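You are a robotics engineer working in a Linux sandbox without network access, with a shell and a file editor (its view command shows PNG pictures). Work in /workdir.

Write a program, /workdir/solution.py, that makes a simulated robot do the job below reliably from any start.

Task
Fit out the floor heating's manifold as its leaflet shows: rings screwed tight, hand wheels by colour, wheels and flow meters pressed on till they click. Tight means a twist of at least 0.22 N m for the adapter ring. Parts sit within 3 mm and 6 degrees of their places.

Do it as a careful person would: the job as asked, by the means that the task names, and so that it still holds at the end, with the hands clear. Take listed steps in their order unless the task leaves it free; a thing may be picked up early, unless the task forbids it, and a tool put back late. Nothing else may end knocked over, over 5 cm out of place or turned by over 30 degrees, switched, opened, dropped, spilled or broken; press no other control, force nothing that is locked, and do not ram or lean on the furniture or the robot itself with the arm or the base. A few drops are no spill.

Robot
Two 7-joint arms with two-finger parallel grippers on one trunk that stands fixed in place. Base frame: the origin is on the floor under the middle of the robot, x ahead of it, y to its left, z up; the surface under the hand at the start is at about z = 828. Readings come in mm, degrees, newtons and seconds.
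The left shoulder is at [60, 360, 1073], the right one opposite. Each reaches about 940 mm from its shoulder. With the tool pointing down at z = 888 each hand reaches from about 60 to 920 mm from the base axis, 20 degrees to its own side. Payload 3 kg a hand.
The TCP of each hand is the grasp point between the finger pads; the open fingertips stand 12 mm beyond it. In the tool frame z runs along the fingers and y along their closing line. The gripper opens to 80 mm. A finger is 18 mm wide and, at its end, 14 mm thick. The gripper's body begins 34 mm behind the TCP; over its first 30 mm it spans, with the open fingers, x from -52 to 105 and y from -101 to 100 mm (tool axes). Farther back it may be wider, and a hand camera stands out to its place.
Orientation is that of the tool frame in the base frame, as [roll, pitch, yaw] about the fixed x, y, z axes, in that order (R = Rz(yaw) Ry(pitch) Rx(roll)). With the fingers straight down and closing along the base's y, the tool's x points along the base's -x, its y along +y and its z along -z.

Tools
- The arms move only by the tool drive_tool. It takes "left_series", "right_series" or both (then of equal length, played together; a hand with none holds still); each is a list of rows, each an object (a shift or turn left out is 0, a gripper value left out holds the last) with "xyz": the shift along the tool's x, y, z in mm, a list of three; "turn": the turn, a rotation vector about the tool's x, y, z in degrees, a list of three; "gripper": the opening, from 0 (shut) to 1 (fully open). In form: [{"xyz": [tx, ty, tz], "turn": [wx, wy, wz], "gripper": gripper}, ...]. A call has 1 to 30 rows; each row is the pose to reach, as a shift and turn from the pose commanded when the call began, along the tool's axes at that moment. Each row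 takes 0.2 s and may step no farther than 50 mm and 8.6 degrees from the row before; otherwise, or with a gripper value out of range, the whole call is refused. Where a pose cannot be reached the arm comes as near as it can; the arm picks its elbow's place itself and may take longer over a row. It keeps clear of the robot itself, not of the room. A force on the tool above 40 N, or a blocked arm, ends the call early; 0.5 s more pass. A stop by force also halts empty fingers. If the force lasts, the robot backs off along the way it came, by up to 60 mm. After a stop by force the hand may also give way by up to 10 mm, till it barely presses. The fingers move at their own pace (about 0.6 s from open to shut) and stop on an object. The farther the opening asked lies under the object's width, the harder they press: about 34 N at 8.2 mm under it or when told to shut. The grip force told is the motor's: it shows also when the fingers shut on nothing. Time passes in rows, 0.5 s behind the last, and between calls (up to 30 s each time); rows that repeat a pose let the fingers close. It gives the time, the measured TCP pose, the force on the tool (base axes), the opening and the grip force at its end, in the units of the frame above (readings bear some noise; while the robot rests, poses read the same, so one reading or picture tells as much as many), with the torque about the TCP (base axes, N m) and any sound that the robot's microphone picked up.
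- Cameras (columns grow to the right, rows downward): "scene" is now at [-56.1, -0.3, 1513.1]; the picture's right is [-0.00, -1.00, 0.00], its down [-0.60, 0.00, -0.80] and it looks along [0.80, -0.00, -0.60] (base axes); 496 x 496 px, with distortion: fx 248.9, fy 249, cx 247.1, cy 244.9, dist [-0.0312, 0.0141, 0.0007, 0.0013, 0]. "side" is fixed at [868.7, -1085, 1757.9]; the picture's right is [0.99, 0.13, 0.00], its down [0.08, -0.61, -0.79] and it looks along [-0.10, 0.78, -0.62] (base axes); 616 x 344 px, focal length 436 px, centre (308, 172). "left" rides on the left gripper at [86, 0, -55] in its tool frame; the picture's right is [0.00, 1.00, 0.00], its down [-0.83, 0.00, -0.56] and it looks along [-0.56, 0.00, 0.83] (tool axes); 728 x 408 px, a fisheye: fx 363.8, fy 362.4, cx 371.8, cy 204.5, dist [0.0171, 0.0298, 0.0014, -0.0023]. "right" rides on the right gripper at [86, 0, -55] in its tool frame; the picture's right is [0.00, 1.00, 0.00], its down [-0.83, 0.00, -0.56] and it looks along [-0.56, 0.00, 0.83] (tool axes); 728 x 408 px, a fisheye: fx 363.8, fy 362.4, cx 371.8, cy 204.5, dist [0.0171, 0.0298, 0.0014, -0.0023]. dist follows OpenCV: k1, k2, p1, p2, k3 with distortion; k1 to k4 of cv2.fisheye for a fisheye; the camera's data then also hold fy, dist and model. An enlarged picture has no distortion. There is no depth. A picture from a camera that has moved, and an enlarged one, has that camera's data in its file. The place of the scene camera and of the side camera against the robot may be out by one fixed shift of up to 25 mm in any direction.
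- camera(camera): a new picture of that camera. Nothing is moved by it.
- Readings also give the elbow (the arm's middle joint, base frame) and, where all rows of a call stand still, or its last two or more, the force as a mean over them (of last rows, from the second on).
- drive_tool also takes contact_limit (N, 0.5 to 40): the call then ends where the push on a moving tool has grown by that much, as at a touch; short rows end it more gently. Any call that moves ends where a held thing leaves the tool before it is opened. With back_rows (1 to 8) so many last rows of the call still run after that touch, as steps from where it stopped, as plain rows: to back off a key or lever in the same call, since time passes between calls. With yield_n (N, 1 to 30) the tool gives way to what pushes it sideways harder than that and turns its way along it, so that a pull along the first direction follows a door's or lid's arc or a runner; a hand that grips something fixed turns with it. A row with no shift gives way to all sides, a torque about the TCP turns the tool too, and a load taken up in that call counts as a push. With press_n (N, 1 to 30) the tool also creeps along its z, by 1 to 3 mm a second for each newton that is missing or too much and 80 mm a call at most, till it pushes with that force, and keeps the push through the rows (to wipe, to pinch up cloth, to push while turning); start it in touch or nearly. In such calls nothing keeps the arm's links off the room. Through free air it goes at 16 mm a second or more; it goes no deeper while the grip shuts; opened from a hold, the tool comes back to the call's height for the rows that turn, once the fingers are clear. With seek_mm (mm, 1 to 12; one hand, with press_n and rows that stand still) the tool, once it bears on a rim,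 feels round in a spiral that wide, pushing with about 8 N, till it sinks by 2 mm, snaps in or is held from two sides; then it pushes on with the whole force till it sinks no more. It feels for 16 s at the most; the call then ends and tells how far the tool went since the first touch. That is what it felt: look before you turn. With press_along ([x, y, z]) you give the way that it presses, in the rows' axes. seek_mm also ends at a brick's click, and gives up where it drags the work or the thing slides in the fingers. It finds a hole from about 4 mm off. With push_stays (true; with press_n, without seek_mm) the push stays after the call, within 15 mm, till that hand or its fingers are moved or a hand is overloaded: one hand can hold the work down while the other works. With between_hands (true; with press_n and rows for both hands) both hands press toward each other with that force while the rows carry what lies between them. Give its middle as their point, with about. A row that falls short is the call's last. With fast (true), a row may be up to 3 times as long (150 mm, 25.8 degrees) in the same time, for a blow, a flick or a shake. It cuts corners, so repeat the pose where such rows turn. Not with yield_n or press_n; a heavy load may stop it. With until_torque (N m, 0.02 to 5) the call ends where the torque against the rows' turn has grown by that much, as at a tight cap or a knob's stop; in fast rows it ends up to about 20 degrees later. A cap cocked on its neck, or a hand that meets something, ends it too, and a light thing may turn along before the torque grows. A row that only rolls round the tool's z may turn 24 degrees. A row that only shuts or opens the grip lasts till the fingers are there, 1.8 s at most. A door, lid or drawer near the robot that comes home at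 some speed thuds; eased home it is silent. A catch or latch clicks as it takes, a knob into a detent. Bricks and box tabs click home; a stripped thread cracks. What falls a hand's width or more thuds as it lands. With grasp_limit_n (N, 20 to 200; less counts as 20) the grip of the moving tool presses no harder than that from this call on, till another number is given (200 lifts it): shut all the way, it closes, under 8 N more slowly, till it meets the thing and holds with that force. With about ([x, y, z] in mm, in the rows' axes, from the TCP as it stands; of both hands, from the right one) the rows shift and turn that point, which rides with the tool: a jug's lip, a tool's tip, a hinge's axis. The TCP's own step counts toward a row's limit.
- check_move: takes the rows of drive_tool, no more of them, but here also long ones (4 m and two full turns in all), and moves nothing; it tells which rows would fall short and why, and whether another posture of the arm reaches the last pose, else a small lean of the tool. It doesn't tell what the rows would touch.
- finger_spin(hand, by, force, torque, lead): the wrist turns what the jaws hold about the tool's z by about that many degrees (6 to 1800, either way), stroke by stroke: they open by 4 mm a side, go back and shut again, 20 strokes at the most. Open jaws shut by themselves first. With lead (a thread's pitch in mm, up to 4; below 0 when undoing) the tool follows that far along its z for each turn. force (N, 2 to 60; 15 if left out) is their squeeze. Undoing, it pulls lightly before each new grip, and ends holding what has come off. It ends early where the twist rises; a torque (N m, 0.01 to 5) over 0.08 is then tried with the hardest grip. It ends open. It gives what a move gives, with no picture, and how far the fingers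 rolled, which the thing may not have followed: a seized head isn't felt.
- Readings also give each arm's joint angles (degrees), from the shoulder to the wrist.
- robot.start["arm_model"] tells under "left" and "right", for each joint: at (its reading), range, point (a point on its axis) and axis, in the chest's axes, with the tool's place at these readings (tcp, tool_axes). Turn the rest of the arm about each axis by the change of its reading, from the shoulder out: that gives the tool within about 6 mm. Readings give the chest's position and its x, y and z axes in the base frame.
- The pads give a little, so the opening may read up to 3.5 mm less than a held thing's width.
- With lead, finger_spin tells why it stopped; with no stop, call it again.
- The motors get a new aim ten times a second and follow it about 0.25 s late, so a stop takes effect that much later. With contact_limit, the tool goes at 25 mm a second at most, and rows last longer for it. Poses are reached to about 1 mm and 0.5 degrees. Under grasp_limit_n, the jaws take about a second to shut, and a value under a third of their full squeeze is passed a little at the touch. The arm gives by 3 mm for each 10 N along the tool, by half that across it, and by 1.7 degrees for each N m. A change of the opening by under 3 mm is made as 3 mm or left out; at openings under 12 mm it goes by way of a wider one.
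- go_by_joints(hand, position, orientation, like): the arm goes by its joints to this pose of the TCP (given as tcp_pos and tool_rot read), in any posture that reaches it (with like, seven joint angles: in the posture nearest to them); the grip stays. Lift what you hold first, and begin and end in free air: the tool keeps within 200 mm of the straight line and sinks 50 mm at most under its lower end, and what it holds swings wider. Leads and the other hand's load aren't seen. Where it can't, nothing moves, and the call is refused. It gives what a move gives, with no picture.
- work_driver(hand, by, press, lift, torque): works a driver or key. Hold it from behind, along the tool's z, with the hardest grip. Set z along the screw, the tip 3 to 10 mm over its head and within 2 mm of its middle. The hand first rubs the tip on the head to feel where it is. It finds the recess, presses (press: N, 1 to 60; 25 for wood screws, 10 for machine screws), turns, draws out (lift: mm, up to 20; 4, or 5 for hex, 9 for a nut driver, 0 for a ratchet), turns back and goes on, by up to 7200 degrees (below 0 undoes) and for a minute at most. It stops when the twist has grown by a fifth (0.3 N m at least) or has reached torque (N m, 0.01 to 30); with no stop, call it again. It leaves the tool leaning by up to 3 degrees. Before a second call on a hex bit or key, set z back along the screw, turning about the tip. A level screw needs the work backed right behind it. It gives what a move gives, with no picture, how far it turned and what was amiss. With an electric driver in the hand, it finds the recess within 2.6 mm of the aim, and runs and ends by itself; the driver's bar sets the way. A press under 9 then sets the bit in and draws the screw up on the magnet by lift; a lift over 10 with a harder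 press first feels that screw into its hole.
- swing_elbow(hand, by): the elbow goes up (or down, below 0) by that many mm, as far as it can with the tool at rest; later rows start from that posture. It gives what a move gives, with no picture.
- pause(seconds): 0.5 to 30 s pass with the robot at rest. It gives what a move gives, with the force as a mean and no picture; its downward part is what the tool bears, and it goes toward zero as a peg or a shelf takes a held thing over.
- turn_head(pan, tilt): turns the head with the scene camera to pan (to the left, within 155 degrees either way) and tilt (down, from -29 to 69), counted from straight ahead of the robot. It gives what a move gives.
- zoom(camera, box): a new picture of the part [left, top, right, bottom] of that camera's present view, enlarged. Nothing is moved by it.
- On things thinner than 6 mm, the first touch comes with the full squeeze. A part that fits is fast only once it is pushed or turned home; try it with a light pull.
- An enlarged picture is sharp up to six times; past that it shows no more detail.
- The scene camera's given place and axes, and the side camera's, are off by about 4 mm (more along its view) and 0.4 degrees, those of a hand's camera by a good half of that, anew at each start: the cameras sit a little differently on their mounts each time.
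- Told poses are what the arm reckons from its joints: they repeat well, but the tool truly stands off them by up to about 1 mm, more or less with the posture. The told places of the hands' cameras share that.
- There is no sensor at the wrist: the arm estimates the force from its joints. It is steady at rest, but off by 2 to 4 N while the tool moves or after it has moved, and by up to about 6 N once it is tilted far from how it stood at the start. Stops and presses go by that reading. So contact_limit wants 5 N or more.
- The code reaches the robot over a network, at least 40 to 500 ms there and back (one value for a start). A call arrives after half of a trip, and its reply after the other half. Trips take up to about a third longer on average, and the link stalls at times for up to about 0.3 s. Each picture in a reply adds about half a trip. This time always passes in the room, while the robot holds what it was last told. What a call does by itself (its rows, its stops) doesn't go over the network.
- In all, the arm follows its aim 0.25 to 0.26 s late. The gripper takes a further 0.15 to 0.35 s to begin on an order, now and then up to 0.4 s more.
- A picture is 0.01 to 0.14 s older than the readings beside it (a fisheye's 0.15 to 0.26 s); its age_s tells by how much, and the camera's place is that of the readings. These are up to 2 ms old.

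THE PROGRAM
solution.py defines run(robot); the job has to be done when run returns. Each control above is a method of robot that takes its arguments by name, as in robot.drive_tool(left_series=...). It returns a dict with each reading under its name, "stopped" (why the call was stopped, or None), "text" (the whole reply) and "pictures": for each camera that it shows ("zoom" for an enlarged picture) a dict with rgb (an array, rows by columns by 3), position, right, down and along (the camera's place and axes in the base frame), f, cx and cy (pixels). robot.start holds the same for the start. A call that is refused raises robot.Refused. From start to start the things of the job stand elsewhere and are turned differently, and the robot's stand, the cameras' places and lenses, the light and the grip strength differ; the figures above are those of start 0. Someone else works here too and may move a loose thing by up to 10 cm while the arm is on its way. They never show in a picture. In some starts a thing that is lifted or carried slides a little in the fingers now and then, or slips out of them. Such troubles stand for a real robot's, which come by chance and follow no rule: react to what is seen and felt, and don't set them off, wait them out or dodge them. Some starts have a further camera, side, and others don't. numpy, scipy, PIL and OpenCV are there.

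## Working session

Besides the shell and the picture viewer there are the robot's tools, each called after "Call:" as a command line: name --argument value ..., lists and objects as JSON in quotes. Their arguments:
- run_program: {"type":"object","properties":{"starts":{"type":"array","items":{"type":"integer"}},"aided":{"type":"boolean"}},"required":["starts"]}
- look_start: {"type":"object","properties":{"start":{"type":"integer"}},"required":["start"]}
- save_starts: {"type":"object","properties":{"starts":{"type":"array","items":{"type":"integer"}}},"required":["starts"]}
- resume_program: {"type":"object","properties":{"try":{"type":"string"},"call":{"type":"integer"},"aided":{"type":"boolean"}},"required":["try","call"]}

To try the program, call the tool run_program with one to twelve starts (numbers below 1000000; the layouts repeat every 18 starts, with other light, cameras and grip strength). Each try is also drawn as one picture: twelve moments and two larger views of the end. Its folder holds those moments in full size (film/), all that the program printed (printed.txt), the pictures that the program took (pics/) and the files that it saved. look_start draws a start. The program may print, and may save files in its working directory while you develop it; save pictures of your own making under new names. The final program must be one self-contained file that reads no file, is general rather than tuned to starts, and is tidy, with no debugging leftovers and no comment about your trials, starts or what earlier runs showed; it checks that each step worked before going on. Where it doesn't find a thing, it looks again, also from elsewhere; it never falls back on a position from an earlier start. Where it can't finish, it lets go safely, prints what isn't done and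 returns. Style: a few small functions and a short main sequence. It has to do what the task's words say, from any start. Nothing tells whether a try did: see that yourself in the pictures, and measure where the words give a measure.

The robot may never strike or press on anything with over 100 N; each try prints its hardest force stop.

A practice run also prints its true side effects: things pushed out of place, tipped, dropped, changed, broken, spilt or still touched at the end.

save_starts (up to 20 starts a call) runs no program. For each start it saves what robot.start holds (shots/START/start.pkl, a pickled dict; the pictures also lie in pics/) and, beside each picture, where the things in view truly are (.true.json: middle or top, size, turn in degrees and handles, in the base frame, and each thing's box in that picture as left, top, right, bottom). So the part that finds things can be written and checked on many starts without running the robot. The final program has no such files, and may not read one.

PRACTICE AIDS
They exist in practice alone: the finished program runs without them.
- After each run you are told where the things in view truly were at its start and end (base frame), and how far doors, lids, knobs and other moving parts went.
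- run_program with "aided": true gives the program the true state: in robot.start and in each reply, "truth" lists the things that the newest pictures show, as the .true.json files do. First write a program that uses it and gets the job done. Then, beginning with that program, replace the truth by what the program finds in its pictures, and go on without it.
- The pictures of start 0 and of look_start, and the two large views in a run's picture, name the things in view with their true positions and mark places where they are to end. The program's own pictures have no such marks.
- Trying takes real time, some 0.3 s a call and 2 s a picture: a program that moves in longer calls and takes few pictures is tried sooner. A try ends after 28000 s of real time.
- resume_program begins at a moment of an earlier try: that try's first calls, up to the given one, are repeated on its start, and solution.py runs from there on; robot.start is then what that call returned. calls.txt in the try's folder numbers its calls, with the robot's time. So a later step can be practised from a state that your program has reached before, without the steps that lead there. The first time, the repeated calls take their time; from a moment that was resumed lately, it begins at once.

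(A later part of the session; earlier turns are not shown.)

```bash
cd /workdir && cat src/3_find.py
```

```text
def refit_stand(view, stand, span=6.0):
    marks = stand.marks(view.eye)
    matrix, shift, score = fit(view, marks, stand.origin, [span * X, span * Y], [span * UP / 2.4])
    return replace(stand.moved(matrix, shift), score=score)


def likeliest(things):
    return max(things, key=lambda thing: thing.score)


def find_stand(view, guess, reach):
    """Look for the manifold or a tray within reach of a guess."""
    moves = scan(view, guess.marks(view.eye), guess.origin, reach, 6, np.arange(-24, 25, 4), 3)
    best = likeliest([refit_stand(view, guess, 9),
                      *(refit_stand(view, guess.moved(*move), 9) for move in moves)])
    alike = [refit_stand(view, best.shifted(y * best.axes[:, 1]), 9) for y in guess.REPEATS]
    return refit_stand(view, likeliest([best, *alike]), 3)


def resting(shape, view, point, tilt, heading, floor_at):
    """The part at rest whose heart is seen where the point is."""
    axis = turn(UP, heading) @ turn(Y, tilt) @ UP
    heart = point
    for _ in range(2):
        z = floor_at(heart) + shape.sag(tilt) + shape.heart * axis[2]
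        heart = view.eye + (point - view.eye) * (z - view.eye[2]) / (point - view.eye)[2]
    return Part(shape, heart - shape.heart * axis, axis)


def refit_part(view, part, span=4.0, screens=(), finest=0.15):
    turns = [] if abs(part.axis[2]) > 0.9 else [2.5 * span * UP]
    return fit_part(view, part, [span * X, span * Y], turns, screens, finest=finest)


def refit_held(view, part, closing):
    """A part between the jaws, by its edges. It has slid far only if that suits much better."""
    ray = unit(part.middle - view.eye)
    across = np.cross(closing, ray)
    near = fit_part(view, part, [2.5 * ray, 4 * across], [7 * closing], plain=True, stiffness=0.15)
    far = likeliest(fit_part(view, replace(part, foot=part.foot + a * ray + b * across),
                             [4 * ray, 2.5 * across], [15 * closing], plain=True, finest=0.3)
                    for a in (-10, 0, 10) for b in (-8, -4, 0, 4, 8))
    return far if far.score > near.score + 0.16 else near


def recognise(view, shape, point, floor_at, screens):
    """The way of resting in which a part at this point of the picture suits it best."""
    best = None
    for tilt in shape.tilts:
        guesses = [resting(shape, view, point, tilt, heading, floor_at)
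                   for heading in (range(0, 360, 24) if tilt % 180 else (0,))]
        rough = [fit_part(view, guess, [6 * X, 6 * Y], screens=screens, finest=3)
                 for guess in guesses]
        for guess in sorted(rough, key=lambda part: -part.score)[:2]:
            part = refit_part(view, refit_part(view, guess, 6, screens, 1), 2, screens)
            if best is None or part.score > best.score:
                best = part
        if best.score > shape.doubt + 0.5:
            break
    return best


def find_parts(view, shape, centre, reach, floor_at, screens=(), most=6):
    """Parts of a shape within reach of a centre, the likeliest first."""
    guess = Part(shape, centre * FLAT + floor_at(centre) * UP, UP)
    found = []
    for _, shift in scan(view, marks_of([guess], view.eye), guess.foot, reach, 4, most=most):
        found.append(recognise(view, shape, guess.at(shape.heart) + shift, floor_at, screens))
    return sorted(found, key=lambda part: -part.score)


def sightings(view, manifold):
    """Where the mouths of the manifold's sockets and spigots are: on it, and in the picture."""
    rows = []
    for part in manifold.parts():
        seen = fit_part(view, part, [4 * X, 4 * Y], finest=0.08)
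        if view.shows(part.at(16), 25) and seen.score > 1.2:
            rows.append([*manifold.local(part.at(16)), *view.pixels(seen.at(16))])
    return np.reshape(rows, (-1, 5))


def camera_fix(views, manifold):
    """How a camera sits on its mount, from several views of the manifold; and the misfit."""
    seen = [sightings(view, refit_stand(view, manifold, 9)) for view in views]
    if sum(len(rows) > 3 for rows in seen) < 3:
        return np.zeros(6), np.inf

    def misses(values):
        axes, origin = turn(UP, values[6]) @ manifold.axes, manifold.origin + [*values[7:], 0]
        errors = [values[:6] / [1.5, 1.5, 3, 0.25, 0.25, 0.25]]
        for view, rows in zip(views, seen):
            view.mount(values[:6])
            errors.append((view.pixels(rows[:, :3] @ axes.T + origin) - rows[:, 3:]).ravel() / 0.3)
        return np.concatenate(errors)

    best = least_squares(misses, np.zeros(9), loss="soft_l1")
    return best.x[:6], 0.3 * np.median(abs(best.fun))


def wood_ends(view, start, direction, length):
    """How far the bare counter is seen to go on from a point."""
    points = start + np.arange(length)[:, None] * direction
    other = (view.sample("wood", points[None])[0] < 0.4) & view.shows(points)
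    solid = np.convolve(other, np.ones(10), "valid") > 9.5
    return solid.argmax() if solid.any() else length


def find_leaflet(view, tray):
    """The nearest corner of the foot of the leaflet's easel, which stands left of a tray."""
    rows, side = np.arange(-40, 41, 10), Tray.HALF[1] + 4
    gaps = [side + wood_ends(view, tray.place(x, side, 0), tray.axes[:, 1], 150) for x in rows]
    slope = np.clip(np.median(np.subtract(gaps[4:], gaps[:-4])) / 40, -0.25, 0.25)
    edge = Pose(tray.place(0, np.median(gaps), 0), turn(UP, np.degrees(slope)) @ tray.axes)
    line = np.array([edge.place(x, 8, 0) for x in range(-165, 165)])
    hidden = 1 - view.sample("free", line[None])[0]
    other = 0.5 - view.sample("wood", line[None])[0] - 0.5 * hidden
    fits = np.convolve(other, np.r_[[-3] * 12, [1] * 192, [-3] * 12], "valid")
    return replace(edge, origin=line[fits.argmax() + 12] - 8 * edge.axes[:, 1])


def collar_colours(view, manifold):
    """The colour that is marked round each spigot."""
    rim = [r * turn(UP, angle) @ X for angle in range(0, 360, 10) for r in (14, 16)]
    spigots = [manifold.seat(SPIGOT, station) for station in range(4)]
    collars = np.array([spigot.at(-5) + rim for spigot in spigots])
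    seen = [unhidden(points, view.eye, spigots) for points in collars]
    shares = {colour: (view.sample(colour, collars) * seen).sum(1) for colour in WHEELS}
    return max(itertools.permutations(WHEELS),
               key=lambda order: sum(shares[colour][k] for k, colour in enumerate(order)))
```

```bash
cd /workdir && cat src/4_arm.py src/5_plan.py
```

```text
# --------------------------------------------------------------------------------- the arms

class Chain:
    """An arm's joints, to foresee what it reaches and where its wrist will be."""

    def __init__(self, start, side):
        model = start["arm_model"][side]
        chest = Pose(np.array(start["chest position"]), np.array(start["chest axes"]).T)
        self.rest = np.array(model["at"])
        self.points = np.array([chest.place(*point) for point in model["point"]])
        self.axes = unit(np.array(model["axis"]) @ chest.axes.T)
        self.tool = Pose(chest.place(*model["tcp"]),
                         Rotation.from_matrix(chest.axes @ np.array(model["tool_axes"]).T).as_matrix())
        self.low, self.high = np.array(model["range"]).T + [[6], [-6]]
        self.low[3] = 34  # the elbow is never stretched out
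        self.shoulder = self.points[1]

    def posture(self, joints):
        """The tool's pose, and a point and the direction of each joint's axis."""
        matrix, shift, points, axes = np.eye(3), np.zeros(3), [], []
        for point, axis, angle in zip(self.points, self.axes, joints - self.rest):
            points.append(matrix @ point + shift)
            axes.append(matrix @ axis)
            matrix = matrix @ turn(axis, angle)
            shift = points[-1] - matrix @ point
        return self.tool.moved(matrix, shift), np.array(points), np.array(axes)

    def solve(self, goal, joints):
        """Joint angles near the given ones that put the tool at a pose, or None."""
        def step_for(jacobian, error):
            return jacobian.T @ np.linalg.solve(jacobian @ jacobian.T + 1e-3 * np.eye(6), error)

        for _ in range(25):
            tool, points, axes = self.posture(joints)
            error = np.r_[(goal.origin - tool.origin) / 300,
                          np.radians(rotation_vector(goal.axes @ tool.axes.T))]
            if np.linalg.norm(error) < 3e-3:
                return joints
            error *= min(1, 0.4 / np.linalg.norm(error))
            jacobian = np.vstack([np.cross(axes, tool.origin - points).T / 300, axes.T])
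            step = step_for(jacobian, error)
            jacobian[:, np.where(step < 0, joints <= self.low, joints >= self.high)] = 0
            joints = np.clip(joints + np.degrees(step_for(jacobian, error)), self.low, self.high)
        return None

    def track(self, poses, joints):
        """The joint angles at each of a row of poses, or None if one is out of reach."""
        track = []
        for pose in poses:
            joints = self.solve(pose, joints)
            if joints is None:
                return None
            track.append(joints)
        return track

    def leg(self, start, goal, joints, stride=1):
        """Poses and joint angles from start to goal, rolling whichever way the wrist allows."""
        for long_way in (False, True):
            poses = between(start, goal, 40 * stride, 7.5 * stride, long_way)
            track = self.track(poses, joints)
            if track:
                return poses, track
        return None

    def wrist(self, joints):
        """Balls (x, y, z, radius) that cover the wrist and the forearm."""
        _, points, axes = self.posture(joints)
        back = unit(points[3] - points[4])
        centres = [points[4], points[4] + 70 * axes[5], points[4] + 70 * axes[5] + 90 * back,
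                   points[4] + 200 * back]
        return np.column_stack([centres, [66, 66, 60, 72]])


def between(start, goal, step, angle, long_way=False):
    """Poses along the straight way from start to goal; the hand may roll the long way round."""
    tip = swing(UP, start.axes.T @ goal.axes[:, 2])
    roll = rotation_vector(rotation(-tip) @ start.axes.T @ goal.axes)[2]
    roll -= np.copysign(360, roll) * long_way
    shift = goal.origin - start.origin
    count = 1 + int(max(np.linalg.norm(shift) / step, (np.linalg.norm(tip) + abs(roll)) / angle))
    return [Pose(start.origin + t * shift, start.axes @ rotation(t * tip) @ turn(UP, t * roll))
            for t in np.arange(1, count + 1) / count]


class Arm:
    """One arm with its gripper and camera. What it holds is kept in the tool's frame."""
    OPEN, HOLD = 80.0, 34.0

    def __init__(self, robot, side):
        self.robot, self.side, self.chain = robot, side, Chain(robot.start, side)
        self.fix, self.held, self.grasp, self.clicked = np.zeros(6), None, None, False
        self.attempts_left = 0  # before the held part is better laid down and taken anew
        self.aim, self.misses = None, []  # the pose last chosen, and those that led to trouble
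        self.note(robot.start)
        outward = np.sign(self.chain.shoulder[1])
        self.park = Pose(np.array([430, 420 * outward, 1130.0]), tool_axes(0))
        self.park_joints = self.chain.leg(self.chain.tool, self.park, self.chain.rest)[1][-1]

    def note(self, reply):
        def reading(name):
            return np.array(reply[f"{self.side}_{name}"], float)

        axes = Rotation.from_euler("xyz", reading("tool_rot"), degrees=True).as_matrix()
        self.pose, self.joints = Pose(reading("tcp_pos"), axes), reading("joint angles")
        self.force, self.width = reading("force"), float(reading("width"))
        self.gripping = reading("grip_force") > 8
        self.clicked |= "snap" in reply["text"]
        if self.held and self.width < 5:
            name, self.held = self.held.shape.name, None
            raise Lost(f"the {name} has slipped out of the fingers")
        return reply

    def call(self, control, **arguments):
        try:
            return self.note(control(**arguments))
        except self.robot.Refused as refusal:
            raise Trouble(f"the robot refused a move: {refusal}") from None

    def drive(self, rows, **options):
        return self.call(self.robot.drive_tool, **{self.side + "_series": rows}, **options)

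    def rows(self, poses, width=None):
        grip = {} if width is None else {"gripper": min(width / self.OPEN, 1)}
        return [{"xyz": self.pose.local(pose.origin).tolist(), **grip,
                 "turn": rotation_vector(self.pose.axes.T @ pose.axes).tolist()} for pose in poses]

    def follow(self, poses, width=None):
        """Go through the poses in free air, and come to rest at the last."""
        poses = [*poses, poses[-1]]
        for first in range(0, len(poses), 20):
            piece = poses[first:first + 20]
            stopped = self.drive(self.rows(piece, width))["stopped"]
            if stopped or np.linalg.norm(self.pose.origin - piece[-1].origin) > 6:
                raise Trouble(f"the {self.side} hand did not get there: {stopped}")

    def go(self, goal, width=None):
        self.follow(between(self.pose, goal, 40, 7.5), width)

    def go_exactly(self, goal, width=None):
        for _ in range(3):
            self.go(goal, width)
            if np.linalg.norm(self.pose.origin - goal.origin) < 0.4:
                break

    def feel_to(self, goal, limit=6):
        """Go slowly; tell whether something was touched on the way."""
        rows = self.rows(between(self.pose, goal, 10, 7.5)[:30])
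        return bool(self.drive(rows, contact_limit=limit)["stopped"])

    def come_down(self, goal, height, width=None):
        """Lower the open fingers to a pose, the last stretch of the way by feel."""
        self.go_exactly(goal.shifted(height * UP), width)
        if self.feel_to(goal):
            raise Trouble(f"something is in the way of the {self.side} fingers")
        self.go_exactly(goal)

    def press_home(self):
        """Push the held part down, harder and harder, till it clicks."""
        pushed = 0.0
        while not self.clicked and pushed < 32:
            if self.shift(-2.5 * UP)["stopped"]:
                pushed = 0
                break
            pushed += 2.5
        self.shift((pushed + 1) * UP)
        if not self.clicked:
            raise Trouble(f"the {self.held.shape.name} does not click")

    def let_go(self, width=None):
        self.shift(0.5 * UP)
        self.release(width or self.grasp.opening)
        self.go(self.pose.shifted(HOVER * UP))

    def get_clear(self):
        """After a mishap: note where it was, and lift the hand from whatever it is at."""
        if self.aim:
            self.misses.append(self.aim)
        self.aim = None
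        if self.gripping and not self.held and self.width > 5:
            self.set_jaws(self.width + 10)
        if self.pose.origin[2] < 985:
            self.go(self.pose.shifted(min(HOVER, 990 - self.pose.origin[2]) * UP))

    def shift(self, shift, **options):
        """Move the aim of the hand, which under a load is not where the hand is."""
        return self.drive(self.rows(between(self.pose, self.pose.shifted(shift), 4, 7.5)), **options)

    def circling(self, degrees, step, sink=0.0):
        """Rows that turn the hand clockwise about the upright through its TCP, and lower it."""
        down, shares = -self.pose.axes[2], np.linspace(0, 1, int(abs(degrees) / step) + 2)[1:]
        return [{"xyz": (t * sink * down).tolist(), "turn": (t * degrees * down).tolist()}
                for t in (*shares, 1)]

    def regrip(self, heading, width, force):
        """Open the jaws, turn the hand to a heading and shut them again."""
        rows = self.circling(self.pose.heading - heading, 23)
        self.drive([{"gripper": width / self.OPEN}, *rows, {**rows[-1], "gripper": 0}],
                   grasp_limit_n=force, fast=True)

    def set_jaws(self, width, force=HOLD):
        self.drive([{"gripper": min(width / self.OPEN, 1)}] * 2, grasp_limit_n=force)

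    def release(self, width):
        self.held = None
        self.set_jaws(width)

    def look(self):
        view = View(self.robot.camera(camera=self.side)["pictures"][self.side], self.fix)
        for sign, outline_ in itertools.product((-1, 1), (PAD, FINGER)):
            view.hide(np.array([self.pose.place(x, sign * (self.width / 2 + y), z)
                                for x in (-9.5, 9.5) for y, z in outline_]))
        return view

    def check_load(self, view):
        """See how the part sits in the fingers now; tell how far its foot has moved."""
        before = self.held.carried_by(self.pose)
        seen = refit_held(view, before, self.pose.axes[:, 1])
        self.held = seen.seen_from(self.pose)
        self.grasp = replace(self.grasp, held=self.held)
        return np.linalg.norm(seen.foot - before.foot)


# --------------------------------------------------------------------------------- planning

PAD = ((0, -6), (0, 12), (14.5, 12), (14.5, -6))  # outlines: outward from the jaw, along the tool
FINGER = ((0, -6), (14.5, -2), (27, -22), (27, -36), (8, -36))
TOP, MARGIN = 7, 8  # columns of a block
TOO_DEAR = 50.0
STEEPEST = 60.0  # lean of a hand
HOVER = 65.0  # from this high over its goal the hand comes straight down
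BEHIND = {  # room that is left to other things: from how far back, how far to the left, how high
    "manifold": [(100, 200, 50), (185, 200, 260)],
    "green tray": [(154, 55, 260), (139, 300, 25), (224, 300, 260)],
    "white tray": [(117, 190, 35), (147, 190, 60), (199, 190, 260)]}


def grid(*spans):
    return np.array(list(itertools.product(*(np.linspace(*span) for span in spans))))


def hand_balls(width):
    """Balls (x, y, z, radius) in the tool's frame that cover the hand and its camera."""
    finger = np.vstack([grid((-9.5, 9.5, 5), (0, 14.5, 4), (12, 12, 1)),
                        grid((-9.5, 9.5, 2), (0, 14.5, 2), (-2, 5, 2)),
                        grid((-9.5, 9.5, 2), (21, 21, 1), (-12, -12, 1)),
                        grid((-9.5, 9.5, 2), (27, 27, 1), (-22, -22, 1))]) + width / 2 * Y
    points = np.vstack([finger, finger * [1, -1, 1],
                        grid((-20, 20, 4), (-101, 101, 15), (-34, -34, 1)),
                        grid((-32, 32, 2), (-101, 101, 9), (-100, -60, 2)),
                        grid((-52, -52, 1), (-30, 30, 6), (-83, -47, 2))])
    return np.vstack([np.column_stack([points, np.zeros(len(points))]),
                      [[92, 0, -66, 21], [55, 0, -80, 20], [0, 0, -130, 46], [0, 0, -190, 48]]])


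def part_balls(part):
    heights = np.linspace(0, part.shape.height - 1e-3, 8)
    return np.array([[*part.at(h), part.shape.radius_at(h)] for h in heights])


def carried(balls, pose):
    return np.column_stack([balls[:, :3] @ pose.axes.T + pose.origin, balls[:, 3]])


def block(centre, along, half, top, radius=0.0, margin=6.0, slope=0.0):
    """An upright box with rounded corners, of which a margin should stay free."""
    return [*centre[:2], *unit(along * FLAT + 1e-9 * X)[:2], *half, radius, top, margin, slope]


def box(stand, xs, ys, height, margin=6.0, slope=0.0):
    return block(stand.place(np.mean(xs), np.mean(ys), 0), stand.axes[:, 0],
                 (np.ptp(xs) / 2, np.ptp(ys) / 2), COUNTER + height, 0.0, margin, slope)


def part_blocks(part):
    sine, blocks = np.linalg.norm(part.axis[:2]), []
    for low, high, r0, r1, _ in part.shape.bands:
        radius = max(r0, r1)
        top = max(part.at(low)[2], part.at(high)[2]) + radius * sine
        blocks.append(block(part.at((low + high) / 2), part.axis,
                            ((high - low) / 2 * sine, radius * sine), top, radius * (1 - sine)))
    return blocks


def tray_blocks(tray):
    x, y = tray.HALF
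    rims = [box(tray, (s * x, s * (x - 4)), (-y, y), tray.RIM, 3) for s in (-1, 1)]
    rims += [box(tray, (-x, x), (s * y, s * (y - 4)), tray.RIM, 3) for s in (-1, 1)]
    return [box(tray, (-x, x), (-y, y), tray.FLOOR, 2), *rims,
            *(blocks for cup in tray.cups() for blocks in part_blocks(cup))]


def blocks_behind(stand):
    return [box(stand, (near, 500), (-195, left), height, 12)
            for near, left, height in BEHIND[stand.name]]


def manifold_blocks(manifold):
    return [box(manifold, (-53, -19), (-158, 158), 48), box(manifold, (25, 59), (-158, 158), 60),
            box(manifold, (-78, 78), (-120, 120), 8),
            *(blocks for part in manifold.parts() for blocks in part_blocks(part))]


def leaflet_blocks(corner):
    return [box(corner, (0, 152), (0, 400), 255, 16, 1.7), box(corner, (0, 192), (0, 400), 5),
            box(corner, (152, 192), (50, 400), 120, 16)]


def gaps(balls, blocks):
    """How far each ball is from each block."""
    x, y, dx, dy, long, wide, radius, top, _, slope = blocks.T
    x, y = balls[:, :1] - x, balls[:, 1:2] - y
    along, across = x * dx + y * dy, abs(y * dx - x * dy) - wide
    over = (balls[:, 2:3] - top + slope * np.maximum(long - along, 0)) / np.hypot(1, slope)
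    return apart(apart(abs(along) - long, across) - radius, over) - balls[:, 3:]


def apart(a, b):
    return np.where((a > 0) & (b > 0), np.hypot(a, b), np.maximum(a, b))


def crowding(balls, blocks):
    """The cost of coming as near to the blocks as the balls do."""
    blocks = blocks[blocks[:, TOP] + 2 * blocks[:, MARGIN] > (balls[:, 2] - balls[:, 3]).min()]
    lack = np.maximum(1 - gaps(balls, blocks).min(0) / blocks[:, MARGIN], 0)
    return float(np.sum(6 * lack ** 2 + 4 * lack ** 4 + 30 * np.maximum(lack - 1, 0)))


@dataclass(eq=False)
class Option:
    """A pose of the hand, with the width of what it grips and how much wider the jaws open."""
    pose: Pose
    cost: float = 0.0
    span: float = 0.0
    slack: float = 0.0
    held: Part = None

    @property
    def opening(self):
        return self.span + self.slack


def awkwardness(arm, pose):
    """Upright hands are liked best, with the camera towards the robot."""
    outward = unit((pose.origin - arm.chain.shoulder) * FLAT + 400 * X)
    missed = sum(pose.resembles(miss) for miss in arm.misses)
    return (pose.lean / 30) ** 2 + 0.5 * (1 + pose.axes[:, 0] @ outward) + 8 * missed


def strain(arm, pose, blocks):
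    """The cost of the arm's posture at a pose."""
    chain = arm.chain
    if np.linalg.norm(pose.place(0, 0, -207) - chain.shoulder) > 810:
        return np.inf
    leg = chain.leg(arm.park, pose, arm.park_joints, stride=4)
    if leg is None or chain.solve(pose.shifted(HOVER * UP), leg[1][-1]) is None:
        return np.inf
    joints = leg[1][-1]
    room = np.minimum(joints - chain.low, chain.high - joints)
    return 4 * np.sum(np.maximum(1 - room / 16, 0) ** 2) + crowding(chain.wrist(joints), blocks)


def cheapest(arm, options, blocks, limit=TOO_DEAR):
    """The option that suits the arm and the room best, with its whole cost; or None."""
    hands, rated, best = {}, [], None
    for option in options:
        if option.pose.lean < STEEPEST and option.cost < limit:
            if option.opening not in hands:
                hands[option.opening] = hand_balls(option.opening)
            cost = crowding(carried(hands[option.opening], option.pose), blocks)
            rated.append(replace(option, cost=option.cost + cost + awkwardness(arm, option.pose)))
    for option in sorted(rated, key=lambda option: option.cost):
        if option.cost >= limit:
            break
        option.cost += strain(arm, option.pose, blocks)
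        if option.cost < limit:
            best, limit = option, option.cost
    return best


def slanted_grasps(part):
    """Grasps from the part's upper end, after which it can be set down upright."""
    frame, options = rotation(swing(UP, part.axis)), []
    for spin, slant in itertools.product(range(0, 360, 12), (0, 12, 24, 36, 45, 51, -24, -45, -51)):
        axes = frame @ tool_axes(bearing(part.axis) + spin, slant)
        if abs(axes[2, 1]) > 0.25 or axes[2, 2] > -0.6:
            continue
        for tips, bite in itertools.product(part.shape.grips, (9, 6.5) if part.tilt > 30 else (0,)):
            span = 2 * part.shape.radius_at(tips + 4)
            lift = unit(UP - part.axis[2] * part.axis) * (part.tilt > 30)
            origin = (part.at(tips + pad_reach(-part.axis @ axes))
                      + lift * (pad_reach(-lift @ axes) - bite))
            pose = Pose(origin, axes)
            cost = 3 * part.shape.grips.index(tips) + (bite == 6.5)
            options += [Option(pose, cost + dear, span, slack, part.seen_from(pose))
                        for slack, dear in ((16, 0), (8, 2))]
    return options


def pad_reach(direction):
    """How far the pads extend from the TCP in a direction of the tool's frame."""
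    return 9 * abs(direction[0]) + max(12 * direction[2], -6 * direction[2])


def pinches(part):
    """Grasps from straight above of a part that lies, good for turning it."""
    shape, options = part.shape, []
    sides = [((low + high) / 2, 2 * max(r0, r1), 0)
             for low, high, r0, r1, _ in shape.bands if high - low > 12]
    ends = [(shape.height / 2, shape.height, 90)]
    for (h, span, yaw), flip, tip, bite in itertools.product(
            sides + ends, (0, 180), (0, -12, 12), (9, 6.5, 4)):
        axes = turn(part.axis, tip) @ tool_axes(bearing(part.axis) + yaw + flip)
        pose = Pose(part.at(h) + (bite - 12) * axes[:, 2], axes)
        cost = (9 - bite) ** 2 / 5 + yaw / 30
        options += [Option(pose, cost + dear, span, slack, part.seen_from(pose))
                    for slack, dear in ((14, 0), (7, 2))]
    return options


def placements(grasp, target):
    """The poses at which what a grasp holds is at the target."""
    aligned = rotation(swing(grasp.held.axis, target.axis))
    turned = [turn(target.axis, spin) @ aligned for spin in range(0, 360, 10)]
    return [replace(grasp, pose=Pose(target.foot - axes @ grasp.held.foot, axes), cost=0, slack=10)
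            for axes in turned]


def ring_grips(arm, ring, blocks):
    """Grips on a ring, each with the cost of turning the hand by 45 degrees either way."""
    point, options = ring.at(RING.proud + 14.5), []
    for heading, lean in itertools.product((-20, 0, 20), (0, 5, 10, 15, 20)):
        middle, *ends = (Option(Pose(point, tool_axes(heading + turned, lean)), lean / 10, 35, 11)
                         for turned in (0, -45, 45))
        ends = [cheapest(arm, [end], blocks) for end in ends]
        if all(ends):
            options.append(replace(middle, cost=max(end.cost for end in ends)))
    return options


def hooks(manifold):
    """Poses with the open fingers behind the manifold's front bar."""
    heading = bearing(manifold.axes[:, 0])
    return [Option(Pose(manifold.place(Manifold.FRONT + 38, 0, z), tool_axes(heading, lean)),
                   (z - 40) / 4, Arm.OPEN) for z in (40, 44, 48) for lean in (0, 7, 14)]


def viewpoints(point, distance, heading=0.0):
    """Poses from which the camera has a point in the middle of its free view."""
    options = []
    for turned, lean, farther in itertools.product((0, -20, 20, -45, 45), (0, 12, 24), (0, 40, 90)):
        axes, far = tool_axes(heading + turned, lean), distance + farther
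        cost = (turned / 15) ** 2 + (lean / 15) ** 2 + farther / 20
        options.append(Option(Pose(point - axes @ [-0.2 * far, 0, far], axes), cost, Arm.OPEN))
    return options


def detours(arm, goal):
    """Ever more roundabout ways to a pose, as lists of stops."""
    def aloft(pose, height, back):
        inward = unit((arm.chain.shoulder - pose.origin) * FLAT)
        return pose.shifted(back * inward + max(height - pose.origin[2], 0) * UP)

    for height, back in ((0, 0), (1020, 0), (1020, 50), (1060, 120), (1110, 50), (1110, 200)):
        start, end = aloft(arm.pose, height, back), aloft(goal, height, back)
        yield [start, end, goal]
        yield [start, Pose(end.origin, start.axes), end, goal]
        yield [start, Pose(start.origin, end.axes), end, goal]
    yield [start, Pose(arm.park.origin, start.axes), arm.park, Pose(arm.park.origin, end.axes), end, goal]


def way_through(arm, stops):
    poses, track = [arm.pose], [arm.joints]
    for stop in stops:
        if not np.allclose(stop.place(50, 50, 0), poses[-1].place(50, 50, 0), atol=0.2):
            leg = arm.chain.leg(poses[-1], stop, track[-1])
            if leg is None:
                return None
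            poses, track = poses + leg[0], track + leg[1]
    return poses, track


def free_way(arm, goal, blocks):
    """Poses that lead to the goal and keep off each block, or no nearer to it than its ends."""
    balls = hand_balls(arm.width)
    if arm.held:
        balls = np.vstack([balls, part_balls(arm.held)])
    best, least = None, 0.7
    for way in filter(None, (way_through(arm, stops) for stops in detours(arm, goal))):
        room = np.array([gaps(np.vstack([carried(balls, pose), arm.chain.wrist(joints)]), blocks).min(0)
                         for pose, joints in zip(*way)])
        wanted = np.minimum(room[[0, -1]].min(0), 25)
        lack = np.max((wanted - room.min(0)) / np.maximum(wanted, 5))
        if lack < least:
            best, least = way[0], lack
        if lack < 0.1:
            break
    if best is None:
        raise Trouble(f"there is no free way for the {arm.side} hand")
    return best
```

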